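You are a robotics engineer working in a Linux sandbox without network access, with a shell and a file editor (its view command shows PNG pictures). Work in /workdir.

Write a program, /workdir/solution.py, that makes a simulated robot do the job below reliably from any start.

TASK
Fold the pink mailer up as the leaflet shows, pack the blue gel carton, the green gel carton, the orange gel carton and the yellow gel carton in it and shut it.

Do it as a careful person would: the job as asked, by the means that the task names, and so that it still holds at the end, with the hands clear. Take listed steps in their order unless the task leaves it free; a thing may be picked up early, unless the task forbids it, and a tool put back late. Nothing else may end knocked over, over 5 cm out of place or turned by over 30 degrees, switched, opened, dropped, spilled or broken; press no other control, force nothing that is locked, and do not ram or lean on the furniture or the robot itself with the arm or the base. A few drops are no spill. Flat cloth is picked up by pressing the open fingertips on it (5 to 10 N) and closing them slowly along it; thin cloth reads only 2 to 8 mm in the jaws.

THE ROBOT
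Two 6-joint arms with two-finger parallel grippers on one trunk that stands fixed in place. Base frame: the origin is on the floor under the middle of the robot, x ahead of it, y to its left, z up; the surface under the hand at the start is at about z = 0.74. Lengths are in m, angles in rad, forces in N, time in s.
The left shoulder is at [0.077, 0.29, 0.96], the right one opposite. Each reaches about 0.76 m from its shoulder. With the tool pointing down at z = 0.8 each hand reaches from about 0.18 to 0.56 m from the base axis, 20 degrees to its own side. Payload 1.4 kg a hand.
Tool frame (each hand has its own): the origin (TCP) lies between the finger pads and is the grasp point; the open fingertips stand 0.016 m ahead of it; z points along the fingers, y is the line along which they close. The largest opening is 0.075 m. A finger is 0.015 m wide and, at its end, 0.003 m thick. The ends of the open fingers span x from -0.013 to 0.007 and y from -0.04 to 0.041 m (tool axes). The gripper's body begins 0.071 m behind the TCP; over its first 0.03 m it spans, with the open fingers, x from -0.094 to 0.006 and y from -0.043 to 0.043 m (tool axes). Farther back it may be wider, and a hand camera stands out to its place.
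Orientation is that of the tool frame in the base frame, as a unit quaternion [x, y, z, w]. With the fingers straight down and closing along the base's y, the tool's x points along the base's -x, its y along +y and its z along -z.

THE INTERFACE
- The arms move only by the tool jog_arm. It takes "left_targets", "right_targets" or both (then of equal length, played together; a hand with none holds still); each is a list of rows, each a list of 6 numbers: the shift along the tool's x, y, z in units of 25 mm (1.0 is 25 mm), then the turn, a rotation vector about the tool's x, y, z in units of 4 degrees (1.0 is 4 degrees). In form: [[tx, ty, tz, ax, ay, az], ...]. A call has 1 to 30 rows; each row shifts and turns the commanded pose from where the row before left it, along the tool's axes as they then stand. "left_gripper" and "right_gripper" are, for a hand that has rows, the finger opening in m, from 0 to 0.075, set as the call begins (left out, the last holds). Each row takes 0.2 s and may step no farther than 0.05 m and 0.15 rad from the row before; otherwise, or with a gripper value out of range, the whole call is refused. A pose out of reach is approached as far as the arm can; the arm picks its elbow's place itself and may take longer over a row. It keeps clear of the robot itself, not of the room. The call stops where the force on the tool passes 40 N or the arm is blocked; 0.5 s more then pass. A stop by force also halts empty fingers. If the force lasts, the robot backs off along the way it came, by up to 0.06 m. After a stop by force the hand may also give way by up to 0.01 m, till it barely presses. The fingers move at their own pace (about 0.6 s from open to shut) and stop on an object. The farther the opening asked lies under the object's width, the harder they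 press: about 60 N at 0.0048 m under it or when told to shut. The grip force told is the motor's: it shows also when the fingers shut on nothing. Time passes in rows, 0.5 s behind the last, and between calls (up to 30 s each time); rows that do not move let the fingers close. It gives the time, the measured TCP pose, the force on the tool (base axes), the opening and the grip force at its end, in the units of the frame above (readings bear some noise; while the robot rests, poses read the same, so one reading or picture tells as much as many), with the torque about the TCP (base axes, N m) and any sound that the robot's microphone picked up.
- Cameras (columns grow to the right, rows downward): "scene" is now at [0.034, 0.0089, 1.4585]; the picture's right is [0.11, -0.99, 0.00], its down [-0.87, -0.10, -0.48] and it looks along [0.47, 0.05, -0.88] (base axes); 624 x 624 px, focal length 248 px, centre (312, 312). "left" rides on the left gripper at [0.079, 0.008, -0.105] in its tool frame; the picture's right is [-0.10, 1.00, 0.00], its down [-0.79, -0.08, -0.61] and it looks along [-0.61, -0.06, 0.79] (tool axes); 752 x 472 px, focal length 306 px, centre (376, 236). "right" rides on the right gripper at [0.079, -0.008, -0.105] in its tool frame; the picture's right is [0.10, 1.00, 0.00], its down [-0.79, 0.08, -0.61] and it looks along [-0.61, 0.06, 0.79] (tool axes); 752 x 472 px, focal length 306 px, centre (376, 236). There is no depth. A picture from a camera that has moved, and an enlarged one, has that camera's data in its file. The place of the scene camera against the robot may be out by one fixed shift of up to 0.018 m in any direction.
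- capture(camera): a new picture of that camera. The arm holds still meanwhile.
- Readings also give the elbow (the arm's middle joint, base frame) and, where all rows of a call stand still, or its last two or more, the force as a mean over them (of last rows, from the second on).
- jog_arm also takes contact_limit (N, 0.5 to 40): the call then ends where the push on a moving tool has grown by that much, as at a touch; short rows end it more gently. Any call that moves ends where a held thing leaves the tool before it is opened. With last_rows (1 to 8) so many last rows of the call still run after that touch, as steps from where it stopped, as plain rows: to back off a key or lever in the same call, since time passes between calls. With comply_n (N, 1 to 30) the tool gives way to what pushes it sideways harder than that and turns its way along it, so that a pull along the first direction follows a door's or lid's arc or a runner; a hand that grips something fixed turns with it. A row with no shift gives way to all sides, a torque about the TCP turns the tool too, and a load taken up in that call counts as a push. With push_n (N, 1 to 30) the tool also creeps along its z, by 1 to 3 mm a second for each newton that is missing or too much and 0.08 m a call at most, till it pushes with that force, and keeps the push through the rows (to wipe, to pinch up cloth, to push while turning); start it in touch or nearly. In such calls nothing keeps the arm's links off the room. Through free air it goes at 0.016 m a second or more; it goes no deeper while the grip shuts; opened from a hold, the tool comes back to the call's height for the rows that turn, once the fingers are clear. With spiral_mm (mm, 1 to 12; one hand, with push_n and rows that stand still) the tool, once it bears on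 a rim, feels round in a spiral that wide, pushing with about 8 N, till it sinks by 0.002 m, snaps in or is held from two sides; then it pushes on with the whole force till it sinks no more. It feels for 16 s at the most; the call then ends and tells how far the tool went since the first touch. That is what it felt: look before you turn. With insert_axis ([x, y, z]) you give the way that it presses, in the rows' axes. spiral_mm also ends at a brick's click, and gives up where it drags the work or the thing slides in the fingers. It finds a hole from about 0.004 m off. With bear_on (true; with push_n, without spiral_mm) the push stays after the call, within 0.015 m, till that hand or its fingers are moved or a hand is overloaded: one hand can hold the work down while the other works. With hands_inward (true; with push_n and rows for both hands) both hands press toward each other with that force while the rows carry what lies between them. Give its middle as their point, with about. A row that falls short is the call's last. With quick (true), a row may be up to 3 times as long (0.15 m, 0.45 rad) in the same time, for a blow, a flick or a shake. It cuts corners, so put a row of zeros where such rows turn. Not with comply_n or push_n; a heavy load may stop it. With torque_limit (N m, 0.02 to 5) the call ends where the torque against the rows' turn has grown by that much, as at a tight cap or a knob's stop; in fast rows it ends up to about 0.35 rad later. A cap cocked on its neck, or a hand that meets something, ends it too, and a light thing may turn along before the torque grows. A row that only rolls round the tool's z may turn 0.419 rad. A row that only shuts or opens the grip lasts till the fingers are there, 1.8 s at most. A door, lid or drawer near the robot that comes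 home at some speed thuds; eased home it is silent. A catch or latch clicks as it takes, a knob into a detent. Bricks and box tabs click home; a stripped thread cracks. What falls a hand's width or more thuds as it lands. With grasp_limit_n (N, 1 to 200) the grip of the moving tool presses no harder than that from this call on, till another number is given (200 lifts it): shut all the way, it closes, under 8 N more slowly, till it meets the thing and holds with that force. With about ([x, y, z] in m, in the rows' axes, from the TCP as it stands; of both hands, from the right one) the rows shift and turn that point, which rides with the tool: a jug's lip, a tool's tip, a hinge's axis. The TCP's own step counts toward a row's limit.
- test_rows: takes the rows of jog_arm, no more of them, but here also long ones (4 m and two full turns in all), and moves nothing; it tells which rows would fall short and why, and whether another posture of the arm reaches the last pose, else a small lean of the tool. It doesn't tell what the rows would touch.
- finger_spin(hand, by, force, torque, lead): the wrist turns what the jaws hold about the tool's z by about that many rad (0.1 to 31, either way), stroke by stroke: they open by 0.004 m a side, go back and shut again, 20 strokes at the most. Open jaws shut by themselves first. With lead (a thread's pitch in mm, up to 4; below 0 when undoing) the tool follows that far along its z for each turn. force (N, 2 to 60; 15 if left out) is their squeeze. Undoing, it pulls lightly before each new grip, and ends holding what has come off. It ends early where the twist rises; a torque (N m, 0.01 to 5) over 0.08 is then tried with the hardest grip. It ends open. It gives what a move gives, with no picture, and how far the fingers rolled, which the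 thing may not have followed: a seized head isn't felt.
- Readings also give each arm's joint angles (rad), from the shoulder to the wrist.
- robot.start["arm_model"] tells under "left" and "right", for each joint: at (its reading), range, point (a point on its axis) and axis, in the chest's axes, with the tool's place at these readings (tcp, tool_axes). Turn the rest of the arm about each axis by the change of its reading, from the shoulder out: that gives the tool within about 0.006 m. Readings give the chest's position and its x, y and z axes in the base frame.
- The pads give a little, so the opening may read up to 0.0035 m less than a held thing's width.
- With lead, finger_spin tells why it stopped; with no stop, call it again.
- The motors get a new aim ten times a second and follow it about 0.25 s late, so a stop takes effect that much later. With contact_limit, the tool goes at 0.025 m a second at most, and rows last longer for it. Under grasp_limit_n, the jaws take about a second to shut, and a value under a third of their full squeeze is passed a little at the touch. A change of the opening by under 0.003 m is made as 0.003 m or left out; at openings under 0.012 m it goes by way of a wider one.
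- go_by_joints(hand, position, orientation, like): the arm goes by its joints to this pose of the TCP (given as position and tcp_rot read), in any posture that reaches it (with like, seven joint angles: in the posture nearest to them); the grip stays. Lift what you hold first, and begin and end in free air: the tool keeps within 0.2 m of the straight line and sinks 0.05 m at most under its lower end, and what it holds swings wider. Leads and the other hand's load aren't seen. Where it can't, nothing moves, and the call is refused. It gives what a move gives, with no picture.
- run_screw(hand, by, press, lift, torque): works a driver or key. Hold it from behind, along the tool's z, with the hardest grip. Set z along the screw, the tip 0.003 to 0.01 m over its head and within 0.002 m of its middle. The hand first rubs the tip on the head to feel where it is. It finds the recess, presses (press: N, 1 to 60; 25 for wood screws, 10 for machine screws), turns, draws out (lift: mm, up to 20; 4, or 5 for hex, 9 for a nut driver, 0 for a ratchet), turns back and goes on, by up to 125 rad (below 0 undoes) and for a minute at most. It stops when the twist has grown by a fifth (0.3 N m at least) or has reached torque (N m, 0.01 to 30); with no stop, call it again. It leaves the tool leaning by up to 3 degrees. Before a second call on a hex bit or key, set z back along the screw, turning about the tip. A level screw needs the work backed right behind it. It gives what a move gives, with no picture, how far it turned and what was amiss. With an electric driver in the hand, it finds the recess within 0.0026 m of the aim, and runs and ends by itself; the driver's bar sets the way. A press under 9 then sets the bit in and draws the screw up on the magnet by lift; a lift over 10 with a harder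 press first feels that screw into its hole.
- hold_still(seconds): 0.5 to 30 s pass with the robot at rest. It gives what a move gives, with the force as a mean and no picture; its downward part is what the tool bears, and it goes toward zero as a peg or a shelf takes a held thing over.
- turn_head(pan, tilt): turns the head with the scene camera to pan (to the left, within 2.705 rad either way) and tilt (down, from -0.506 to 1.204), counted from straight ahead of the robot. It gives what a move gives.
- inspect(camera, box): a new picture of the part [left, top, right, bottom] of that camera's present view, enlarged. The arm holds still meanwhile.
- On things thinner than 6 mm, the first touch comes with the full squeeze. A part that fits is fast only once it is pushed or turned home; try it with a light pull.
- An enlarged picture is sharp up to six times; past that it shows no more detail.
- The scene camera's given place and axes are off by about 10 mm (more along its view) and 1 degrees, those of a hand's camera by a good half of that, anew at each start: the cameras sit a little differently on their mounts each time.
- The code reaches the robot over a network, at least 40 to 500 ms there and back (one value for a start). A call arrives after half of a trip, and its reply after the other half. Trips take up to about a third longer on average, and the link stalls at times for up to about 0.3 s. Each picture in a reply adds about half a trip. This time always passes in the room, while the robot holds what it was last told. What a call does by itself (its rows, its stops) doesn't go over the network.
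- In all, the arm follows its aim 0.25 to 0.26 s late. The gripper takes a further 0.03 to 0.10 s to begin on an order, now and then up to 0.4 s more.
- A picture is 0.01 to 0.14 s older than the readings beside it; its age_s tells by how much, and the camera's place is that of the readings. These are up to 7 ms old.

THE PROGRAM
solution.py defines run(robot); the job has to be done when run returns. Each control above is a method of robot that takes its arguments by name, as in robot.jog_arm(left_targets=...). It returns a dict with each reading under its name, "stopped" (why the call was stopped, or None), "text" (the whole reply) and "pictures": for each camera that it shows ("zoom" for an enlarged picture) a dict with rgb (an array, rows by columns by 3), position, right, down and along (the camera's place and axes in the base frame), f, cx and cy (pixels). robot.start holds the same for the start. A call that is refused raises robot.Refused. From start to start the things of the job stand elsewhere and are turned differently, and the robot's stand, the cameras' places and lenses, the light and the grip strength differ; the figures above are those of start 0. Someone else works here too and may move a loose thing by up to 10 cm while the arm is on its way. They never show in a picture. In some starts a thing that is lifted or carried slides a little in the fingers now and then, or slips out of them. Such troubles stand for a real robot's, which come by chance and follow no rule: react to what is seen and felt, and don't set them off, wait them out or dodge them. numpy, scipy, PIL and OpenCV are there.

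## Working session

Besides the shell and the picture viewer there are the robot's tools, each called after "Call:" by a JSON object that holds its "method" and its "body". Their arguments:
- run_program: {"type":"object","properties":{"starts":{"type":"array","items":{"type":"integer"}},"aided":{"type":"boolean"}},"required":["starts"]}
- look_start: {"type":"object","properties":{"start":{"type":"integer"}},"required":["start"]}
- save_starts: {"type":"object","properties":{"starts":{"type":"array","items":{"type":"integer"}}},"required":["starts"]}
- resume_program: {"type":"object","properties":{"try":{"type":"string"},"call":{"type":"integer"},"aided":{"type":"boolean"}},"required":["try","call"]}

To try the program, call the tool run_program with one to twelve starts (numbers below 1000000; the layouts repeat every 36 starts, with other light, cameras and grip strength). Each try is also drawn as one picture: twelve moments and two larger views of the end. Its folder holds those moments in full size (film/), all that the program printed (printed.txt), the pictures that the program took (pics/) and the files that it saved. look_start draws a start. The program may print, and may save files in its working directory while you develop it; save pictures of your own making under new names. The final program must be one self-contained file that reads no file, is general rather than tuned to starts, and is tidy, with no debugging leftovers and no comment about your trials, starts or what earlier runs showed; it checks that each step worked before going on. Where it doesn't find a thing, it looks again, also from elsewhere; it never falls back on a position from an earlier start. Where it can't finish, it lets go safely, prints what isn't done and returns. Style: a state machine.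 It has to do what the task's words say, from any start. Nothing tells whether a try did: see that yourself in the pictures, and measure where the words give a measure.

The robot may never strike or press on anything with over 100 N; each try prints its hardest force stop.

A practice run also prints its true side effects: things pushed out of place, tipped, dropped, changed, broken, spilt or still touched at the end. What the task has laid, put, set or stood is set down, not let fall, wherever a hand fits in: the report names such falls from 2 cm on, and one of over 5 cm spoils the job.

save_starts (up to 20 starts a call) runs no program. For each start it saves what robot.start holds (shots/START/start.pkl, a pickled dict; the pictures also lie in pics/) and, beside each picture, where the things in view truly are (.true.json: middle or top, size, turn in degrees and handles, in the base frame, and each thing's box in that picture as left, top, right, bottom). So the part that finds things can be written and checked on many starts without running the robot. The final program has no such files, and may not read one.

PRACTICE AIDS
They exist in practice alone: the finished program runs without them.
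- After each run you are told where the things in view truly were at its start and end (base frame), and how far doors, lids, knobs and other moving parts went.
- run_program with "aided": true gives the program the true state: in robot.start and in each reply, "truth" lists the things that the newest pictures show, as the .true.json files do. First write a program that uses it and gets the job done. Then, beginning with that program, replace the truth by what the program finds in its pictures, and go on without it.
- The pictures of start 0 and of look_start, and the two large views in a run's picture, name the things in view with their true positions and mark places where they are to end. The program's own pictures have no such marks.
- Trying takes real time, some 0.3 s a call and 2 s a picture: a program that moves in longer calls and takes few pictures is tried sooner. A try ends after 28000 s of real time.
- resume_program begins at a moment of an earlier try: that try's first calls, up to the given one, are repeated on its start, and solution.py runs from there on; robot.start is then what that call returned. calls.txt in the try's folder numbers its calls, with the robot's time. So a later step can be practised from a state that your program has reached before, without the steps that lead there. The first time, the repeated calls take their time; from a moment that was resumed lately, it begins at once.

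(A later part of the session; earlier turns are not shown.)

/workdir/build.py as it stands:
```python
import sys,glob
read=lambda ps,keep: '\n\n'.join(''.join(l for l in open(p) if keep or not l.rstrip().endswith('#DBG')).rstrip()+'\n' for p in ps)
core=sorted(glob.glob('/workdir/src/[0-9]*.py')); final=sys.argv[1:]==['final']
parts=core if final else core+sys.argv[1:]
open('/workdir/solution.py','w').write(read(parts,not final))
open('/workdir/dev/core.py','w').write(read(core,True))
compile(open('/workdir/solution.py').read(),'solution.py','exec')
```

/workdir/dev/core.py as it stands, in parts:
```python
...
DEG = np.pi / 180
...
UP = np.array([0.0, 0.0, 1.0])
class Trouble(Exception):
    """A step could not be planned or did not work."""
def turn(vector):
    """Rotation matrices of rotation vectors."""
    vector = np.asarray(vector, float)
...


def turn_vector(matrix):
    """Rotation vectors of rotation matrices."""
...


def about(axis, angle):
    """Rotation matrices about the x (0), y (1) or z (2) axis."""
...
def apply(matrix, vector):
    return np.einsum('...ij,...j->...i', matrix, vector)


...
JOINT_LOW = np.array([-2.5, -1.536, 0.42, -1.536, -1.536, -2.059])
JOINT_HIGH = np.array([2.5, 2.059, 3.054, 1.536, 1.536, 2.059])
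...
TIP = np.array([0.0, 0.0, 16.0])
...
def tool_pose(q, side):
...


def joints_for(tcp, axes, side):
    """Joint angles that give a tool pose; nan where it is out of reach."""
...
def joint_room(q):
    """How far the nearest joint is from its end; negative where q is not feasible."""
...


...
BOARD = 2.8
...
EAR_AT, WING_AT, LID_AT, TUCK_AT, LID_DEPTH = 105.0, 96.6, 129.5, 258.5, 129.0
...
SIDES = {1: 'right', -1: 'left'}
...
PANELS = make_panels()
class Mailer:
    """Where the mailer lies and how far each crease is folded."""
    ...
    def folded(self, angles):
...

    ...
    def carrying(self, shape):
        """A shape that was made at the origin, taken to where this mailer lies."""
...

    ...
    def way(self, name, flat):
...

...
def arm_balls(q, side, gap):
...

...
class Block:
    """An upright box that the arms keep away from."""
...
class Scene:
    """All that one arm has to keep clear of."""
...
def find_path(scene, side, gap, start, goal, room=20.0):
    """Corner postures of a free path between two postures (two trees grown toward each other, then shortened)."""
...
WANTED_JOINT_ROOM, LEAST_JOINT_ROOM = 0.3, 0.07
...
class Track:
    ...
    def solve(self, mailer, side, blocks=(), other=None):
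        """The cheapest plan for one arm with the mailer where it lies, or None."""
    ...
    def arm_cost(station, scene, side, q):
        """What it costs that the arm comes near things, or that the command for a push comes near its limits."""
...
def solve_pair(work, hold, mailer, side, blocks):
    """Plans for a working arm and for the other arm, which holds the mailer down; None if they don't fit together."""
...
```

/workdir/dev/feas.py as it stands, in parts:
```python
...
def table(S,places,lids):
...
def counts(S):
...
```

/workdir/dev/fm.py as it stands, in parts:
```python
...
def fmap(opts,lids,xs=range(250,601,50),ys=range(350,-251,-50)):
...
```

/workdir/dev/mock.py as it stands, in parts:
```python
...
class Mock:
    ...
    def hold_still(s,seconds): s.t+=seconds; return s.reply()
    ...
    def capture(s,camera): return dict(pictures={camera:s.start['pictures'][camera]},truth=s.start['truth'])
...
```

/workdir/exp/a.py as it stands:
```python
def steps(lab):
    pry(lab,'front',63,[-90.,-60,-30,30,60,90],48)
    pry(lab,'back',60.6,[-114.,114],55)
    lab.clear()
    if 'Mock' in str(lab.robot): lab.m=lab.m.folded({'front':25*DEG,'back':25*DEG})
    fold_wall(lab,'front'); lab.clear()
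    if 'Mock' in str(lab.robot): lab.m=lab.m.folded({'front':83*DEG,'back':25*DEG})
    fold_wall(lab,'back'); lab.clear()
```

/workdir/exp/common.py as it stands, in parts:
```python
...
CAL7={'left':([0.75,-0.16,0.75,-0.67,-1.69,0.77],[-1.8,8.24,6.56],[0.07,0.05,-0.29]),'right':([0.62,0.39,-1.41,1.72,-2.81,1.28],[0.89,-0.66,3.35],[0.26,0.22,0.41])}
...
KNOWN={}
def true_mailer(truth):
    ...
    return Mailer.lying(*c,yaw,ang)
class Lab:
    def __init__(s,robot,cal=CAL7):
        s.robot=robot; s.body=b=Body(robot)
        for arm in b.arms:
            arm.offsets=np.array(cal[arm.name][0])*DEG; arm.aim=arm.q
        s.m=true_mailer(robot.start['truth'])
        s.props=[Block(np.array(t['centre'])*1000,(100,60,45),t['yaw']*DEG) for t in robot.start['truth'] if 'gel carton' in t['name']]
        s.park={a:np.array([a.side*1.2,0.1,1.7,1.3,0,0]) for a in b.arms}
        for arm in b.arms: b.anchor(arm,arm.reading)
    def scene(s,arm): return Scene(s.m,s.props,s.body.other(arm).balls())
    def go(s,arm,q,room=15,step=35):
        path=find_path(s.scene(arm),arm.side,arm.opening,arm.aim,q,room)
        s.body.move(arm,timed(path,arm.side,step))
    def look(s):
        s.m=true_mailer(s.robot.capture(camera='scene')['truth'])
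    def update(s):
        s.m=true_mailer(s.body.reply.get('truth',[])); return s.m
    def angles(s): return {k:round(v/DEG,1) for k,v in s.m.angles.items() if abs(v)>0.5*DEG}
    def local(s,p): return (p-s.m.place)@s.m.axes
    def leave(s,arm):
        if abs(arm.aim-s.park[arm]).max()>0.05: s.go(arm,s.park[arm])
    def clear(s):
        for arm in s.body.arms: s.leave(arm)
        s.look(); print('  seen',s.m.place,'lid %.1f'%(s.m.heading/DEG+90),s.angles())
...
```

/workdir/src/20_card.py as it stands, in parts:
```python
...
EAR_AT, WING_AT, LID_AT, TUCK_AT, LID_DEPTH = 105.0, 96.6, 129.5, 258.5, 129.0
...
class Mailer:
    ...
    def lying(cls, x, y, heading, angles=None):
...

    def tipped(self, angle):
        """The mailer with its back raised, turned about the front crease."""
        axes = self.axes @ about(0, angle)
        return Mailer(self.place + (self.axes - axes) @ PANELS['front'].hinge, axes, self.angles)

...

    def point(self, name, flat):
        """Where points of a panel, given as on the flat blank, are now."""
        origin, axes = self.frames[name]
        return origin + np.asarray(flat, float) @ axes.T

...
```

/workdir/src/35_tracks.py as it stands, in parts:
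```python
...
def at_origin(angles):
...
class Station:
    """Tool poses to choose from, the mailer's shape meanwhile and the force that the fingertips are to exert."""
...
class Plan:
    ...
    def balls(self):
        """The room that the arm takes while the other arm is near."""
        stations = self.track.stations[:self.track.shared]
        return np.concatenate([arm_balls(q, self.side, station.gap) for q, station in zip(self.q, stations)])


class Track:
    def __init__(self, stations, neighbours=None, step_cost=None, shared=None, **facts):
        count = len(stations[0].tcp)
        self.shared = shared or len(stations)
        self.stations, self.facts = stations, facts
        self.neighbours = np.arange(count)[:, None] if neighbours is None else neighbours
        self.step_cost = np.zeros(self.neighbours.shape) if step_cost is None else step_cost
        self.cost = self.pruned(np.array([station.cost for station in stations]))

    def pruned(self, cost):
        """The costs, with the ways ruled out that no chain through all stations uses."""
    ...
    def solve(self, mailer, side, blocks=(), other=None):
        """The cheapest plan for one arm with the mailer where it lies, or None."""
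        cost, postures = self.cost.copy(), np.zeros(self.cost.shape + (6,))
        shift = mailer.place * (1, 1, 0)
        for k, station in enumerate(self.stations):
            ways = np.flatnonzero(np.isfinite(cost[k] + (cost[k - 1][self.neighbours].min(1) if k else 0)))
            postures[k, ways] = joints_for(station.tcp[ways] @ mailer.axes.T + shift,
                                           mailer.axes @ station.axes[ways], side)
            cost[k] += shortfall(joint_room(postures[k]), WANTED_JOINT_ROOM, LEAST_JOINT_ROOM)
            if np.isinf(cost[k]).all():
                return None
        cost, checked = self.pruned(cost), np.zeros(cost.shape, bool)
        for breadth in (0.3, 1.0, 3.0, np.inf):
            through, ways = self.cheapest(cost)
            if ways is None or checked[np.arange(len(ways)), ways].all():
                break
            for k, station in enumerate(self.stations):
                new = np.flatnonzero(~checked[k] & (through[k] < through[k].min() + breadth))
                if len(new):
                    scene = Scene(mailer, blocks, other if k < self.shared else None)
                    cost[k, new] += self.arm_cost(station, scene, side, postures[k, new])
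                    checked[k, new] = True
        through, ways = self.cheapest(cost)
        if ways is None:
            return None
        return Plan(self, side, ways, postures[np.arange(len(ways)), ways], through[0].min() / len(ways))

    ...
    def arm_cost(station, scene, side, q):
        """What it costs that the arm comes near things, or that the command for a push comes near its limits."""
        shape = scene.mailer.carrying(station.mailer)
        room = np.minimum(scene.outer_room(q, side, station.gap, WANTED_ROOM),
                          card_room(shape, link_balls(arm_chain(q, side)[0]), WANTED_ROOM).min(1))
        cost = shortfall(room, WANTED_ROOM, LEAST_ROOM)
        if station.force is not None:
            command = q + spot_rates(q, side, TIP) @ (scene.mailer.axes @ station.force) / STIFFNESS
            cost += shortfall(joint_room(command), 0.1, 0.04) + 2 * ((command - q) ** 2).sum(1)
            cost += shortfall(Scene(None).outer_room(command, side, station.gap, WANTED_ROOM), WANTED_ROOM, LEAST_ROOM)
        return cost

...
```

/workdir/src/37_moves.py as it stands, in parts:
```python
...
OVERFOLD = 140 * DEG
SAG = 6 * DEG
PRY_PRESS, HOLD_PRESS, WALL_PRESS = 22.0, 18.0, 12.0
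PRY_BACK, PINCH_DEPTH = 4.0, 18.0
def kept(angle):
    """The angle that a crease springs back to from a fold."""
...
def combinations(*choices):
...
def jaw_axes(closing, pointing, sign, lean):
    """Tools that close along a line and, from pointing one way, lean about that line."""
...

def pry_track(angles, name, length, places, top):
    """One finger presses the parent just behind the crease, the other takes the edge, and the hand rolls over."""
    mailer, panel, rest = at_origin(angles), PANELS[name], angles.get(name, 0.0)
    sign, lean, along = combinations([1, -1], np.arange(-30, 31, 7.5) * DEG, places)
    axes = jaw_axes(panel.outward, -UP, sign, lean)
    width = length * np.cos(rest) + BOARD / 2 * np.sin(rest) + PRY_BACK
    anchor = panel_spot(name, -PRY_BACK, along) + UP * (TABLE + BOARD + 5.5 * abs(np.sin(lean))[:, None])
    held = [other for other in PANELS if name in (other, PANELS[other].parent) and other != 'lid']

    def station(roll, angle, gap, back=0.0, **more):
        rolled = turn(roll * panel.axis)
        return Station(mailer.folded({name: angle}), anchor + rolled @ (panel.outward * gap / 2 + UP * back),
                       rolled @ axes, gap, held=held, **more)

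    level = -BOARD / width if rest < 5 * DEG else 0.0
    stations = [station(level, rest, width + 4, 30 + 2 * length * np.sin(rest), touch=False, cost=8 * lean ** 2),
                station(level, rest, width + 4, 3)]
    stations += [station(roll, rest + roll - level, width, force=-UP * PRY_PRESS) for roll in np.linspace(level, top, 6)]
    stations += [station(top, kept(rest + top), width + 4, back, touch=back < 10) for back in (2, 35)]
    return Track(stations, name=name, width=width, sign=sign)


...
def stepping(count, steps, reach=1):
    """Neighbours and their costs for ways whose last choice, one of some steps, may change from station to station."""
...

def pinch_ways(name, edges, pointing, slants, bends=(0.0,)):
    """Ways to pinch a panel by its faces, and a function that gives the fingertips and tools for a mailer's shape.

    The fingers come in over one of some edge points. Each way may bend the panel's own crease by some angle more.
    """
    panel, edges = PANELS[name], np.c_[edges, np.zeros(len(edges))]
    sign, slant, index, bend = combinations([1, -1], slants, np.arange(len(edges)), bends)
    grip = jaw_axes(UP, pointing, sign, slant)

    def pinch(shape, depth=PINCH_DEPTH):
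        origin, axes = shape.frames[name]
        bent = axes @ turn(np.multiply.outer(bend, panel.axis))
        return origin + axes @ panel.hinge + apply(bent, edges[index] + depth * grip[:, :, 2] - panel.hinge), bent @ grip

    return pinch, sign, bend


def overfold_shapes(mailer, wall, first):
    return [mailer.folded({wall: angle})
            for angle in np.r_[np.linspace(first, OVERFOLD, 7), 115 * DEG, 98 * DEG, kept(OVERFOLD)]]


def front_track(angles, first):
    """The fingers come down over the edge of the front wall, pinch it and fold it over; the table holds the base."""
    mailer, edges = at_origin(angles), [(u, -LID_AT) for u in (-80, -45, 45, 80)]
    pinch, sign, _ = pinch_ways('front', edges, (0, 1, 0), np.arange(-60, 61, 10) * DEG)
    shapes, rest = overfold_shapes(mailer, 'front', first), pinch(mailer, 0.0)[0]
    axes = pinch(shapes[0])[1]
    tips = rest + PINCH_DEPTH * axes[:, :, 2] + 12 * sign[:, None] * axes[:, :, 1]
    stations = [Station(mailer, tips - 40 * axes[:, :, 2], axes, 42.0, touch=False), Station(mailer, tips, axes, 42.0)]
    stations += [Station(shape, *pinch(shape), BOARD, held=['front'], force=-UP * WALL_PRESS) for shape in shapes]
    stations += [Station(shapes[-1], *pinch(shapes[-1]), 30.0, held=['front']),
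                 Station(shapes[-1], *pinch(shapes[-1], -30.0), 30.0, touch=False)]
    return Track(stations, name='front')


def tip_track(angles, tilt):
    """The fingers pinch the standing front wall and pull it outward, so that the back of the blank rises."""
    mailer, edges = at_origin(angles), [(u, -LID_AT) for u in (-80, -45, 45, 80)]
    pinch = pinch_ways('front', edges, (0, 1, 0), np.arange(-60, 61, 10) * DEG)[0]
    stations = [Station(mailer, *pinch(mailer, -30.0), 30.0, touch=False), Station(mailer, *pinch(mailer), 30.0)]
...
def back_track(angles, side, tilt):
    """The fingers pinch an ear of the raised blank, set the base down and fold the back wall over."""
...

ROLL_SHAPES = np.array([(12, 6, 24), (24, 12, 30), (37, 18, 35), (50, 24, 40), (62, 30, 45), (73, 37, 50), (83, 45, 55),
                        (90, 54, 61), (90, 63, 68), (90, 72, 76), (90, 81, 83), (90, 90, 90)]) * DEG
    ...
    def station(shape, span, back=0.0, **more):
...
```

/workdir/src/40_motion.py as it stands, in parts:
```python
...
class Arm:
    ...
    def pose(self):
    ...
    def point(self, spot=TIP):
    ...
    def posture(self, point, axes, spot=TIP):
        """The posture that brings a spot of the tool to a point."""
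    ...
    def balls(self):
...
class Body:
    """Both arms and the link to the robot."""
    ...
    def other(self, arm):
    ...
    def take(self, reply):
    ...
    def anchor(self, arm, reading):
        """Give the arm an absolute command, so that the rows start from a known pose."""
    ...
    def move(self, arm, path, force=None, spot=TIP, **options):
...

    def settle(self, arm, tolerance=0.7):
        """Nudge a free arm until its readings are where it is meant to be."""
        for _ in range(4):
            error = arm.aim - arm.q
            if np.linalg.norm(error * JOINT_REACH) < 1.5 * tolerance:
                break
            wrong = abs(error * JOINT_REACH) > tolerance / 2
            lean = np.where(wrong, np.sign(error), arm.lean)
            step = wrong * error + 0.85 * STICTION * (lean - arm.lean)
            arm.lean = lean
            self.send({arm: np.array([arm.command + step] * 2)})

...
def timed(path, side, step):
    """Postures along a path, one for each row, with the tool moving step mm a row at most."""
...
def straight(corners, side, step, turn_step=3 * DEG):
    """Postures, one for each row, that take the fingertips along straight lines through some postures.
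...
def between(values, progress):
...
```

```bash
cd /workdir && cat > src/60_hands.py <<'E'
# ---------------------------------------------------------------- carrying out the tracks

CREASE = 0.07 / DEG
PARKED = np.array([1.2, 0.1, 1.7, 1.3, 0.0, 0.0])


class Hands:
    """Takes the arms along their plans."""

    def __init__(self, body):
        self.body, self.mailer, self.blocks = body, None, []

    def arm(self, plan):
        return self.body.arms[plan.side < 0]

    def go(self, arm, q, load=None, room=15.0):
        scene = Scene(self.mailer, self.blocks, self.body.other(arm).balls(), load)
        self.body.move(arm, timed(find_path(scene, arm.side, arm.opening, arm.aim, q, room), arm.side, 35.0))

    def park(self, arm):
        parked = PARKED * (arm.side, 1, 1, 1, 1, 1)
        if abs(arm.aim - parked).max() > 0.05:
            self.go(arm, parked)

    def slide(self, arm, corners, step=8.0, **options):
        """Take the fingertips along straight lines from where they are through some postures."""
        self.body.move(arm, straight([arm.aim, *corners], arm.side, step)[0], **options)

    def stay(self, arm, rows, force=None, spot=TIP, **options):
        self.body.move(arm, [arm.aim] * rows, force, spot, **options)

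    def draw_back(self, arm, distance):
        tcp, axes = tool_pose(arm.aim, arm.side)
        q = joints_for(tcp - distance * axes[:, 2], axes, arm.side)
        self.slide(arm, [q if joint_room(q) > 0 else joints_for(tcp + distance * UP, axes, arm.side)])

    def reach(self, plan):
        """Bring an arm to the second station of its plan."""
        arm = self.arm(plan)
        arm.opening = plan.track.stations[0].gap
        self.go(arm, plan.q[0])
        self.slide(arm, plan.q[1:2], grasp_limit_n=200)
        self.body.settle(arm)
        return arm

    def pry(self, plan):
        """Lift a flat panel by its edge far enough to leave it standing off the table."""
        arm, body, facts = self.reach(plan), self.body, plan.track.facts
        panel, width = PANELS[facts['name']], facts['width']
        inner = np.array([0.0, -facts['sign'][plan.ways[0]] * width / 2, 0.0])
        tcp, axes = tool_pose(plan.q[2], arm.side)
        rolls = np.arange(0, facts['top'] + BOARD / width, 1.5 * DEG)
        path = arm.posture(tcp + axes @ (TIP + inner),
                           turn(np.multiply.outer(rolls, self.mailer.way(panel.parent, panel.axis))) @ axes, TIP + inner)
        press = -UP * PRY_PRESS
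        body.move(arm, [plan.q[2]] * 3, press / 4, TIP - 0.3 * inner)
        arm.opening = width - 1
        self.stay(arm, 2, press / 4, TIP - 0.3 * inner)
        self.stay(arm, 4, np.outer([0.4, 0.7, 1, 1], press), TIP + 0.2 * inner)
        arm.opening = width - 16
        self.stay(arm, 4, press, TIP + 0.2 * inner, grasp_limit_n=facts['squeeze'])
        self.stay(arm, 3, press, TIP + np.outer([0.5, 0.8, 1], inner))
        self.note('shut', arm)  #DBG
        for part in np.array_split(path, 3):
            if arm.gap > arm.opening + 0.8:
                body.move(arm, part, press, TIP + inner)
                self.note('roll', arm)  #DBG
        if arm.gap > arm.opening + 0.8:
            body.wait(6)
        self.stay(arm, 5, np.outer([0.8, 0.6, 0.4, 0.2, 0.1], press), TIP + inner)
        arm.opening = min(arm.gap + 6, 75.0)
        self.stay(arm, 2)
        self.draw_back(arm, 35.0)
        self.note('off', arm)  #DBG

    def fold(self, plan, first, last, presses):
        """Follow stations of a plan with a pinched wall, pressing down and bearing the moment of its crease."""
        arm, wall, stations = self.arm(plan), plan.track.facts['name'], plan.track.stations[first:last + 1]
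        path, progress = straight(plan.q[first:last + 1], arm.side, 4.0, 2.5 * DEG)
        angles = between([[station.mailer.angles[wall]] for station in stations], progress)
        rest = kept(np.maximum(angles, angles[0]))
        press = np.interp(progress, [0, last - first], presses)[:, None]
        tcp, axes = tool_pose(path, arm.side)
        panel, along = PANELS[wall], (tcp[-1] - self.mailer.place) @ self.mailer.axes[:, 0]
        lever = np.clip(CREASE * 2 * EAR_AT * (angles - rest) / WALL_PRESS, 0, 110)
        centre = self.mailer.point('base', panel.hinge + (np.clip(along, -90, 90), 0, 0) - lever * panel.outward)
        self.body.move(arm, path, -UP * press, apply(np.swapaxes(axes, 1, 2), centre - tcp))
        self.note('fold %.0f' % (angles[-1, 0] / DEG), arm)  #DBG

    def overfold(self, plan, first):
        """Fold a pinched wall far over, wait till its crease has given, bring it back and let go."""
        arm = self.arm(plan)
        self.fold(plan, first, first + 1, (0, WALL_PRESS))
        self.fold(plan, first + 1, len(plan.q) - 9, (WALL_PRESS, WALL_PRESS))  #DBG
        first = len(plan.q) - 10  #DBG
        self.fold(plan, first + 1, len(plan.q) - 6, (WALL_PRESS, WALL_PRESS))
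        self.body.wait(9)
        self.note('held', arm, True)  #DBG
        self.fold(plan, len(plan.q) - 6, len(plan.q) - 4, (WALL_PRESS, WALL_PRESS))
        self.fold(plan, len(plan.q) - 4, len(plan.q) - 3, (WALL_PRESS, 0))
        arm.opening = plan.track.stations[-1].gap
        self.stay(arm, 2)
        self.slide(arm, plan.q[-1:])
        self.note('off', arm)  #DBG

    def pinch(self, arm, q):
        """Shut the fingers on a panel while going to a posture."""
        arm.opening = 0.0
        self.body.move(arm, np.r_[np.linspace(arm.aim, q, 4)[1:], [q] * 2])
        self.note('pinch', arm)  #DBG

    def fold_front(self, plan):
        self.pinch(self.reach(plan), plan.q[2])
        self.overfold(plan, 2)

    def fold_back(self, plan, tipping):
        """One hand tips the blank up by its front wall; the other takes a back ear and folds the back wall."""
        helper = self.reach(tipping)
        self.pinch(helper, tipping.q[2])
        self.slide(helper, tipping.q[3:5], 4.0, force=-UP * 4)
        self.note('tipped', helper, True)  #DBG
        flat, self.mailer = self.mailer, self.mailer.carrying(tipping.track.stations[4].mailer)
        arm = self.reach(plan)
        self.note('at', arm, True)  #DBG
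        self.pinch(arm, plan.q[2])
        helper.opening = tipping.track.stations[-1].gap
        self.stay(helper, 2)
        self.slide(helper, tipping.q[-1:])
        self.park(helper)
        self.mailer = flat
        self.fold(plan, 2, 3, (0, 0))
        self.overfold(plan, 3)
E
python3 - <<'E'
s=open('src/40_motion.py').read()
s=s.replace('''    def settle(self''','''    def wait(self, seconds):
        self.take(self.robot.hold_still(seconds=seconds))

    def settle(self''')
open('src/40_motion.py','w').write(s)
s=open('src/37_moves.py').read()
s=s.replace("def pry_track(angles, name, length, places, top):","def pry_track(angles, name, length, places, top, squeeze=20.0):")
s=s.replace("name=name, width=width, sign=sign)","name=name, width=width, sign=sign, top=top, squeeze=squeeze)")
open('src/37_moves.py','w').write(s)
s=open('exp/common.py').read()
a=s.index('class Lab'); 
s=s[:a]+'''class Lab(Hands):
    def __init__(s,robot,cal=CAL7):
        s.robot=robot; b=Body(robot); Hands.__init__(s,b); s.mock='Mock' in str(robot)
        for arm in b.arms:
            arm.offsets=np.array(cal[arm.name][0])*DEG; arm.aim=arm.q
        truth=robot.capture(camera='scene')['truth']
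        s.mailer=true_mailer(robot.start.get('truth',[])+truth)
        s.blocks=[Block(np.array(t['centre'])*1000,(100,60,45),t['yaw']*DEG) for t in truth if 'gel carton' in t['name']]
        for arm in b.arms: b.anchor(arm,arm.reading)
    def angles(s,m): return ' '.join('%s=%.0f'%(k.replace('left ','L').replace('right ','R').replace(' ear','E'),v/DEG) for k,v in m.angles.items() if abs(v)>1.5*DEG)
    def note(s,tag,arm,pic=False):
        r=s.body.reply; tr=s.robot.capture(camera='scene')['truth'] if pic else r.get('truth',[]); m=true_mailer(tr)
        t,R=tool_pose(arm.aim,arm.side); A=about(2,s.mailer.heading); c=np.array(KNOWN['pink mailer']['centre'])*1000
        f=lambda v:' '.join('%.0f'%x for x in v@A)
        print(f' {tag:8s}{arm.name[0]} t{r["t"]:.0f} gap {arm.gap:.1f} lag',f(arm.point()-t-R@TIP),'rot',f(turn_vector(arm.pose[1]@R.T)/DEG),'F',f(np.array(r[arm.name+'_wrist_force'])),'|',s.angles(m),'| moved',f(c-s.mailer.place),'%.0f'%((m.heading-s.mailer.heading)/DEG))
    def clear(s,expect={}):
        for arm in s.body.arms: s.park(arm)
        s.mailer=true_mailer(s.robot.capture(camera='scene')['truth'])
        if s.mock: s.expect={**getattr(s,'expect',{}),**{k:v*DEG for k,v in expect.items()}}; s.mailer=s.mailer.folded(s.expect)
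        print('seen',s.mailer.place[:2],'lid %.1f'%(s.mailer.heading/DEG+90),s.angles(s.mailer),'call',len(s.body.log)//2)
    def pick(s,options):
        out=[]
        for t,h in options:
            for side in(1,-1):
                p=solve_pair(t,h,s.mailer,side,s.blocks) if h else (t.solve(s.mailer,side,s.blocks),)
                if p and p[0]: out.append(p)
        if not out: raise Trouble('no plan')
        best=min(out,key=lambda p:sum(x.cost for x in p))
        for p in best:
            k=min(2,len(p.q)-2); t,R=tool_pose(p.q[k],p.side); print('plan',SIDES[-p.side],'cost %.2f'%p.cost,'tip',(t+R@TIP-s.mailer.place)@s.mailer.axes,'z',R[:,2]@s.mailer.axes*10,'x',R[:,0]@s.mailer.axes*10)
        return best
def run(robot):
    lab=Lab(robot)
    try: lab.clear(); steps(lab)
    except Trouble as e: print('TROUBLE',e)
    finally: pickle.dump(lab.body.log,open('log.pkl','wb'))
'''
open('exp/common.py','w').write(s)
open('exp/a.py','w').write('''def steps(lab):
    A=lambda:lab.mailer.angles
    lab.pry(*lab.pick([(pry_track(A(),'front',63,[-90.,-60,-30,30,60,90],45*DEG),None)])); lab.clear({'front':24})
    lab.fold_front(*lab.pick([(front_track(A(),f*DEG),None) for f in(55,70)])); lab.clear({'front':83})
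    lab.fold_back(*lab.pick([(back_track(A(),sd,t*DEG),tip_track(A(),t*DEG)) for sd in SIDES for t in(25,32,40)])); lab.clear({'back':83})
''')
E
python3 build.py exp/common.py exp/a.py && python3 dev/mock.py 7 | cut -c1-200| grep -v "^ "
```

```text
seen [401.8 -69. ] lid 18.5  call 5
plan left cost 0.16 tip [-90.  -96.    1.4] z [ 2.6  0.4 -9.7] x [-9.7  0.1 -2.6]
seen [401.8 -69. ] lid 18.5 front=24 call 16
plan left cost 0.03 tip [-36.  -82.7  44.6] z [ 5.   3.  -8.1] x [-8.7  1.7 -4.7]
seen [401.8 -69. ] lid 18.5 front=83 call 28
plan left cost 0.33 tip [-141.1   88.1   81.8] z [ 8.1 -3.8 -4.4] x [-4.7 -8.7 -1.2]
plan right cost 0.00 tip [ 83.1 -72.   44.9] z [ 1.7  1.2 -9.8] x [ 9.8 -0.2  1.7]
seen [401.8 -69. ] lid 18.5 front=83 back=83 call 48
start 7 sim 142 calls 47 cpu 1.3
```

Call:
{"method": "run_program", "body": {"starts": [7], "aided": true}}

```text
start 7: the program ran to its end; ended at 212 s after 76 calls; force stops 0; side effects: none; picture: runs/026_start7/film.png
truly, at the start (base frame, m): pink mailer middle [0.402, -0.069, 0.741], turned -71.0 degrees; blue gel carton middle [0.419, -0.454, 0.766], turned -90.0 degrees; pink mailer inside top [0.406, -0.068, 0.743], turned -71.0 degrees; green gel carton middle [0.489, -0.457, 0.766], turned -95.0 degrees; orange gel carton middle [0.559, -0.461, 0.766], turned -92.0 degrees; yellow gel carton middle [0.629, -0.465, 0.766], turned -96.0 degrees; pink mailer front wall middle [0.309, -0.1, 0.741], turned to 0.0 degrees (shut 90.0, open 0.0); pink mailer left front ear middle [0.267, 0.028, 0.741], turned to -0.0 degrees (shut 90.0, open 0.0); pink mailer left outer wall middle [0.357, 0.064, 0.741], turned to 0.0 degrees (shut 90.0, open 0.0); pink mailer left wall top middle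 [0.346, 0.097, 0.741], turned to 0.0 degrees (shut 90.0, open 0.0); pink mailer left inner wall middle [0.335, 0.129, 0.741], turned to 0.0 degrees (shut 90.0, open 0.0); pink mailer right front ear middle [0.353, -0.227, 0.741], turned to -0.0 degrees (shut 90.0, open 0.0); pink mailer back wall middle [0.495, -0.038, 0.741], turned to -0.0 degrees (shut 90.0, open 0.0); pink mailer left back ear middle [0.451, 0.09, 0.741], turned to 0.0 degrees (shut 90.0, open 0.0); pink mailer right outer wall middle [0.446, -0.202, 0.741], turned to 0.0 degrees (shut 90.0, open 0.0); pink mailer right wall top middle [0.458, -0.235, 0.741], turned to 0.0 degrees (shut 90.0, open 0.0)
truly, at the end (base frame, m): pink mailer middle [0.392, -0.076, 0.742], turned -66.0 degrees; blue gel carton middle [0.419, -0.454, 0.766], turned -90.0 degrees; pink mailer inside top [0.396, -0.075, 0.743], turned -66.0 degrees; green gel carton middle [0.489, -0.457, 0.766], turned -95.0 degrees; orange gel carton middle [0.559, -0.461, 0.766], turned -92.0 degrees; yellow gel carton middle [0.629, -0.465, 0.766], turned -96.0 degrees; pink mailer right front ear middle [0.376, -0.232, 0.769], turned to -1.2 degrees (shut 90.0, open 0.0); carton board middle [0.524, -0.459, 0.744], turned -93.0 degrees
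truly, parts that move: pink mailer front wall turns from 90 (shut) to 0 (open) degrees: 0 at the start, 0 to 140.8 on the way, 67.1 at the end; pink mailer left front ear turns from 90 (shut) to 0 (open) degrees: -0 at the start, -9.6 to -0 on the way, -1.2 at the end; pink mailer left outer wall turns from 90 (shut) to 0 (open) degrees: 0 at the start, 0 to 0.4 on the way, -0 at the end; pink mailer left wall top turns from 90 (shut) to 0 (open) degrees: 0 at the start, 0 to 0 on the way, -0 at the end; pink mailer left inner wall turns from 90 (shut) to 0 (open) degrees: 0 at the start, 0 to 0 on the way, 0 at the end; pink mailer right front ear turns from 90 (shut) to 0 (open) degrees: -0 at the start, -9.6 to -0 on the way, -1.2 at the end; pink mailer back wall turns from 90 (shut) to 0 (open) degrees: -0 at the start, -0 to 2.5 on the way, -0 at the end; pink mailer left back ear turns from 90 (shut) to 0 (open) degrees: 0 at the start, 0 to 0.4 on the way, 0.4 at the end
-2 rot -0 1 -1 F -1 -3 22 | front=15 | moved -0 -1 1 -1
 roll    l t45 gap 56.6 lag -2 -2 -4 rot 1 0 -1 F -3 -4 22 | front=30 | moved -0 -1 1 -1
 roll    l t48 gap 56.2 lag -1 -1 -5 rot 1 0 -1 F -3 -5 22 | front=45 | moved 0 0 1 -1
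 off     l t60 gap 57.4 lag -1 0 -2 rot -0 -0 0 F -0 -1 -2 | front=23 | moved 0 0 1 -0
seen [402. -69.] lid 19.0 front=23 call 24
plan left cost 0.03 tip [-36.  -82.7  44.6] z [ 5.   3.  -8.1] x [-8.7  1.7 -4.7]
 pinch   l t83 gap 2.7 lag 13 2 8 rot 1 -2 -1 F 1 -1 -2 | front=65 back=2 | moved 7 3 6 1
 fold 82 l t85 gap 2.7 lag 2 -5 -3 rot -2 -1 0 F -2 -1 9 | front=82 | moved -0 -1 -0 1
 fold 105l t88 gap 2.7 lag 1 -2 -3 rot -2 -0 0 F 0 -2 9 | front=106 | moved -0 -1 -0 1
 fold 140l t92 gap 2.7 lag 2 -2 -4 rot -0 -0 -0 F -2 -5 11 | front=140 RfrontE=-5 LfrontE=-5 | moved -0 -1 -0 1
 held    l t102 gap 2.7 lag 2 -1 -5 rot -0 -0 -0 F -1 -5 10 | front=141 RfrontE=-10 LfrontE=-10 | moved -0 -1 -0 1
 fold 98 l t107 gap 2.7 lag 1 -2 -3 rot -1 -0 1 F 5 3 10 | front=100 | moved -3 0 1 2
 fold 83 l t109 gap 2.7 lag 1 -1 -0 rot -0 -1 0 F -1 0 -0 | front=84 | moved -3 0 1 1
 off     l t113 gap 29.6 lag -0 0 -1 rot -0 -0 -0 F 6 1 -1 | front=84 | moved -3 0 1 1
seen [401. -66.] lid 20.0 front=84 call 40
plan left cost 0.33 tip [-141.    88.    82.1] z [ 8.1 -3.7 -4.5] x [-4.7 -8.8 -1.2]
plan right cost 0.00 tip [ 83.1 -71.5  45. ] z [ 1.7  1.1 -9.8] x [ 9.8 -0.2  1.7]
 pinch   r t138 gap 2.7 lag -1 -0 1 rot 0 -0 0 F 1 -4 2 | front=83 | moved -0 -1 1 -0
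 tipped  r t141 gap 2.7 lag -2 -1 -1 rot -0 -0 1 F -1 -0 7 | front=52 | moved -1 -2 1 1
 at      l t155 gap 44.5 lag 1 -1 2 rot -0 -0 -0 F -0 -1 2 | front=52 | moved -1 4 -28 1
 pinch   l t158 gap 0.0 lag -0 0 -1 rot -0 0 -0 F 1 5 -1 | front=52 | moved -1 4 -28 1
 fold 28 l t171 gap 0.0 lag -1 -0 -1 rot -0 0 -0 F 1 5 -2 | front=67 | moved -0 -4 1 0
 fold 60 l t174 gap 0.0 lag -35 -8 -42 rot -1 11 2 F 1 3 1 | front=67 | moved -0 -4 1 0
 fold 100l t179 gap 0.0 lag -33 -5 -40 rot -1 10 3 F 2 3 1 | front=67 | moved -0 -4 1 0
 fold 140l t183 gap 0.0 lag -36 -9 -38 rot -2 9 2 F 1 2 8 | front=67 | moved 6 -12 1 4
 held    l t193 gap 0.0 lag -36 -9 -37 rot -2 9 2 F -0 3 8 | front=67 | moved 6 -12 1 4
 fold 98 l t198 gap 0.0 lag -37 -30 -42 rot -6 11 2 F -1 -8 7 | front=67 | moved 6 -12 1 4
 fold 83 l t201 gap 0.0 lag -2 -0 -4 rot -1 1 0 F -1 -0 0 | front=67 | moved 6 -12 1 4
 off     l t205 gap 30.0 lag 0 -1 -0 rot -0 0 0 F 1 3 -2 | front=67 | moved 6 -12 1 4
seen [392. -76.] lid 24.0 front=67 call 68
```

```bash
cd /workdir
python3 - <<'E'
s=open('src/37_moves.py').read()
a=s.index("def pinch_ways("); b=s.index("ROLL_SHAPES")
new='''def pinch_ways(name, edges, pointing, slants, bends=(0.0,)):
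    """Ways to pinch a panel by its faces, coming in over one of some edge points and bending its crease some more.

    Gives two functions of the mailer's shape: the fingertips and tools that pinch, and the stations that lead there.
    """
    panel, edges = PANELS[name], np.c_[edges, np.zeros(len(edges))]
    sign, slant, index, bend = combinations([1, -1], slants, np.arange(len(edges)), bends)
    grip = jaw_axes(UP, pointing, sign, slant)

    def pinch(shape, depth=PINCH_DEPTH):
        origin, axes = shape.frames[name]
        bent = axes @ turn(np.multiply.outer(bend, panel.axis))
        return origin + axes @ panel.hinge + apply(bent, edges[index] + depth * grip[:, :, 2] - panel.hinge), bent @ grip

    def lead_in(lying, pinched, cost=0.0):
        axes = pinch(pinched)[1]
        tips = lying.point(name, edges[index]) + PINCH_DEPTH * axes[:, :, 2] + 12 * sign[:, None] * axes[:, :, 1]
        return [Station(lying, tips - 40 * axes[:, :, 2], axes, 42.0, touch=False),
                Station(lying, tips, axes, 42.0, cost=cost)]

    return pinch, lead_in, bend


def overfold_angles(first):
    return np.r_[np.arange(first, OVERFOLD - 5 * DEG, 13 * DEG), OVERFOLD, 115 * DEG, 98 * DEG, kept(OVERFOLD)]


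def front_track(angles, lead):
    """The fingers come down over the edge of the front wall, pinch it and fold it over; the table holds the base."""
    mailer, edges = at_origin(angles), [(u, -LID_AT) for u in (-80, -45, 45, 80)]
    pinch, lead_in, _ = pinch_ways('front', edges, (0, 1, 0), np.arange(-60, 61, 10) * DEG)
    shapes = [mailer.folded({'front': angle}) for angle in overfold_angles(angles['front'] + lead)]
    stations = lead_in(mailer, shapes[0])
    stations += [Station(shape, *pinch(shape), BOARD, held=['front'], force=-UP * WALL_PRESS) for shape in shapes]
    stations += [Station(shapes[-1], *pinch(shapes[-1]), 30.0, held=['front']),
                 Station(shapes[-1], *pinch(shapes[-1], -30.0), 30.0, touch=False)]
    return Track(stations, name='front')


def back_track(angles, side):
    """The fingers pinch an ear that stands off the table, and straighten it while they fold the back wall over."""
    mailer, ear, bends = at_origin(angles), f'{SIDES[side]} back ear', np.arange(-20, 81, 10) * DEG
    edges = [(side * u, v) for u, v in ((142, 125), (151, 120), (159, 116))]
    pinch, lead_in, bend = pinch_ways(ear, edges, (0, -1, 0), -side * np.arange(32, 61, 4) * DEG, bends)
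    shapes = [mailer.folded({'back': angle, ear: 0.0}) for angle in overfold_angles(angles['back'])]
    stations = lead_in(mailer, shapes[0], np.where(abs(bend - angles[ear] - 20 * DEG) < 30 * DEG, 0, np.inf))
    for shape in shapes:
        jammed = bend > 1.5 * max(85 * DEG - shape.angles['back'], 0) + DEG
        stations.append(Station(shape, *pinch(shape), BOARD, held=['back', ear], force=-UP * WALL_PRESS,
                                cost=np.where(jammed, np.inf, 0.1 * bend ** 2)))
    stations += [Station(shape, *pinch(shape), 30.0, held=['back', ear]),
                 Station(shape, *pinch(shape, -30.0), 30.0, touch=False)]
    return Track(stations, *stepping(len(bend), len(bends), 2), name='back')


'''
s=s[:a]+new+s[b:]
s=s.replace("SAG = 6 * DEG\n","")
open('src/37_moves.py','w').write(s)
s=open('src/20_card.py').read()
a=s.index("    def tipped("); b=s.index("    def point(self")
open('src/20_card.py','w').write(s[:a]+s[b:])
s=open('src/35_tracks.py').read()
s=s.replace("shape = scene.mailer.carrying(station.mailer)","shape = scene.mailer.folded(station.mailer.angles)")
s=s.replace('''        """The room that the arm takes while the other arm is near."""
        stations = self.track.stations[:self.track.shared]
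        return np.concatenate([arm_balls(q, self.side, station.gap) for q, station in zip(self.q, stations)])''','''        return np.concatenate([arm_balls(q, self.side, station.gap) for q, station in zip(self.q, self.track.stations)])''')
s=s.replace("step_cost=None, shared=None, **facts","step_cost=None, **facts").replace("        self.shared = shared or len(stations)\n","")
s=s.replace("        cost, checked = self.pruned(cost), np.zeros(cost.shape, bool)","        cost, scene = self.pruned(cost), Scene(mailer, blocks, other)\n        checked = np.zeros(cost.shape, bool)")
s=s.replace("                    scene = Scene(mailer, blocks, other if k < self.shared else None)\n","")
open('src/35_tracks.py','w').write(s)
s=open('src/60_hands.py').read()
a=s.index("    def overfold(")
s=s[:a]+'''    def pinch(self, arm, q):
        """Shut the fingers on a panel while going to a posture."""
        arm.opening = 0.0
        self.body.move(arm, np.r_[np.linspace(arm.aim, q, 4)[1:], [q] * 2])
        self.note('pinch', arm)  #DBG
        if not 0.3 * BOARD < arm.gap < 3 * BOARD:
            raise Trouble('the fingers missed the card')

    def overfold(self, plan):
        """Pinch a wall and fold it far over, wait till its crease has given, bring it back and let go."""
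        arm, top = self.reach(plan), len(plan.q) - 6
        self.pinch(arm, plan.q[2])
        self.fold(plan, 2, 3, (0, WALL_PRESS))
        for k in range(3, top - 2, 2): self.fold(plan, k, k + 2, (WALL_PRESS, WALL_PRESS))  #DBG
        self.fold(plan, k + 2, top, (WALL_PRESS, WALL_PRESS))
        self.body.wait(9)
        self.note('held', arm, True)  #DBG
        self.fold(plan, top, top + 2, (WALL_PRESS, WALL_PRESS))
        self.fold(plan, top + 2, top + 3, (WALL_PRESS, 0))
        arm.opening = plan.track.stations[-1].gap
        self.stay(arm, 2)
        self.slide(arm, plan.q[-1:])
        self.note('off', arm)  #DBG
'''
open('src/60_hands.py','w').write(s)
E
python3 build.py; cd dev; cat > f3.py <<'E'
from fm import *
A={**dict.fromkeys(PANELS,0.0),'front':83*DEG}
kw=dict(xs=range(250,501,50)); L=[-20,0,20,40,60,80]
for sd,nm in SIDES.items():
    print(nm); fmap([(pry_track(A,nm+' back ear',62.2,[85.,92,100],40*DEG),None)],L,**kw)
T=[(back_track({**A,nm+' back ear':20*DEG},sd),None) for sd,nm in SIDES.items()]; counts({'b':T})
fmap(T,L,**kw)
E
time python3 f3.py
```

```text
right
      lid -20         lid 0           lid 20          lid 40          lid 60          lid 80       
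 500  LLLLLl...rRRR   LLLl....rRRRR   Lll.....rRRRR   .............   .............   .............
 450  LLLLLLl.RRRRR   LLLLLl.rRRRRR   LLLLl..rRRRRR   LLlll..rrRRRR   lll.......rrr   Ll........rrR
 400  LLLLLLLrRRRRR   LLLLLLlRRRRRR   LLLLLlrRRRRRR   LLLLLlRRRRRRR   LLLLL..rRRRRR   LLLLLLL..rRRR
 350  LLLLLLLLRRRRR   LLLLLLLRRRRRR   LLLLLLRRRRRRR   LLLLLLRRRRRRR   LLLLLLLRRRRRR   LLLLLLLLLRRRR
 300  LLLLLLLLRRRRR   LLLLLLLRRRRRR   LLLLLLRRRRRRR   LLLLLLRRRRRRR   LLLLLLRRRRRRR   LLLLLLLLRRRRR
 250  LLLLLL..RRRRR   LLLLLLLRRRRRR   LLLLLLRRRRRRR   LLLLLRRRRRRRR   LLLLLRRRRRRRR   LLLLLLLRRRRRR
left
      lid -20         lid 0           lid 20          lid 40          lid 60          lid 80       
 500  llLLLLl.....r   LLLLLLl....rR   LLLLLl...rRRR   LLLLl...rRRRR   LLll....rrRRR   ll........rrr
 450  LLLLLLLl..rRR   LLLLLLLl.rRRR   LLLLLLL.rRRRR   LLLLLllrRRRRR   LLLLl..rRRRRR   LLLl...lRRRRR
 400  LLLLLLLLlrRRR   LLLLLLLLrRRRR   LLLLLLLlRRRRR   LLLLLLlRRRRRR   LLLLLLRRRRRRR   LLLLLLLRRRRRR
 350  LLLLLLLLLRRRR   LLLLLLLLRRRRR   LLLLLLLRRRRRR   LLLLLLLRRRRRR   LLLLLLRRRRRRR   LLlllll......
 300  LLLLLLLLLRRRR   LLLLLLLLRRRRR   LLLLLLLRRRRRR   LLLLLLL.RRRRR   LLLLLLLLLlrRR   l............
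 250  LLLLLLLLLRRRR   LLLLLLLLRRRRR   LLLLLLL..RRRR   LLLLLLLL.RRRR   L............   l............
b [[246, 38, 202, 240, 253, 219, 152, 103, 72, 60, 61, 58, 51, 45, 59, 61, 56, 248, 489, 47], [246, 38, 202, 240, 253, 219, 152, 103, 72, 60, 61, 58, 51, 45, 59, 61, 56, 248, 489, 47]] []
      lid -20         lid 0           lid 20          lid 40          lid 60          lid 80       
 500  .............   .............   .............   ......LLLLL..   ..LLLLLLLLLLL   .............
 450  .............   .............   .............   ....lLLLLLLLL   .............   .............
 400  .............   .............   .............   .............   .............   .............
 350  ...RRRRrr....   .............   ......llLLLL.   .............   .............   .............
 300  .............   .............   .............   .............   .............   .............
 250  .............   .............   .............   .............   .............   .............
real	0m19.752s
user	0m19.726s
sys	0m0.170s
```

```bash
cd /workdir/dev && cat >> feas.py <<'E'
def why(t,m,side,blocks=(),other=None):
    """per station: ways left after hand room / joints / arm room"""
    out=[]; shift=m.place*(1,1,0); sc=Scene(m,blocks,other)
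    for k,s in enumerate(t.stations):
        w=np.flatnonzero(np.isfinite(t.cost[k])); q=joints_for(s.tcp[w]@m.axes.T+shift,m.axes@s.axes[w],side)
        ok=joint_room(q)>LEAST_JOINT_ROOM
        if not ok.any():
            r=np.nan_to_num(np.minimum(q-JOINT_LOW,JOINT_HIGH-q),nan=-9); i=r.min(1).argmax() if len(r) else None
            out.append('none' if i is None else 'far' if r[i].min()==-9 else f'j{r[i].argmin()}'); continue
        c=Track.arm_cost(s,sc,side,q[ok]); out.append(f'{ok.sum()}/{np.isfinite(c).sum()}')
    return ' '.join(out)
E
cat > f3.py <<'E'
from fm import *
A={**dict.fromkeys(PANELS,0.0),'front':83*DEG}
T={sd:back_track({**A,nm+' back ear':20*DEG},sd) for sd,nm in SIDES.items()}
for p in((400,100,40),(380,150,30),(350,100,10),(380,0,0),(450,100,60),(330,200,40),(400,-70,20)):
    m=Mailer.lying(p[0],p[1],(p[2]-90)*DEG); print(p)
    for sd,side in((-1,1),(1,-1)): print('  ',SIDES[sd],why(T[sd],m,side))
E
time python3 f3.py
```

```text
(400, 100, 40)
   left 4/4 1/1 4/4 6/6 8/8 8/8 10/8 16/14 18/18 17/17 17/17 16/16 9/7 2/2 16/16 17/17 17/17 18/18 25/25
   right far far far far far far far far far far far far 4/4 7/7 far far far far 9/9
(380, 150, 30)
   left j3 1/1 4/4 6/6 9/9 15/15 17/17 23/23 27/27 23/23 23/23 22/22 19/15 14/10 22/22 23/23 22/22 30/30 39/37
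   right far far far far far j5 j5 j5 far far 4/4 11/11 16/16 15/15 10/10 far far 8/8 10/10
(350, 100, 10)
   left j5 j3 j3 5/5 9/9 19/19 24/24 28/28 27/27 22/22 22/22 21/21 18/18 15/15 21/21 22/22 21/21 36/36 45/45
   right far far far j5 j2 5/5 10/10 17/17 21/21 24/24 24/24 23/23 20/20 17/17 23/23 24/24 17/17 24/24 27/27
(380, 0, 0)
   left far far far j3 6/6 7/7 12/12 17/17 23/23 23/23 23/23 22/22 19/19 16/16 22/22 23/23 22/22 30/30 34/34
   right far far far j3 6/6 7/7 12/12 17/17 23/23 23/23 23/23 22/22 19/19 16/16 22/22 23/23 22/22 30/30 34/34
(450, 100, 60)
   left 4/4 1/1 4/4 6/6 10/10 9/9 5/0 6/2 2/0 2/1 1/1 j2 j2 j2 1/1 2/1 2/1 2/2 10/9
   right far far far far far far far far far far far far far far far far far far far
(330, 200, 40)
   left 4/4 1/1 4/4 11/8 20/20 22/17 24/17 30/17 27/19 22/14 22/13 20/5 14/0 8/0 20/6 22/14 21/21 36/20 45/21
   right far far far far far far j5 far far far far 6/6 10/10 13/13 5/5 far far j2 2/2
(400, -70, 20)
   left 1/1 j2 2/2 6/6 8/8 7/7 5/5 10/10 8/8 10/10 10/10 13/13 16/16 16/16 13/13 10/10 8/8 10/10 21/21
   right far far far far j5 2/2 3/3 8/8 j3 2/2 11/11 17/17 18/18 15/15 16/16 5/5 far 14/14 24/24
real	0m0.914s
user	0m1.106s
sys	0m0.113s
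```

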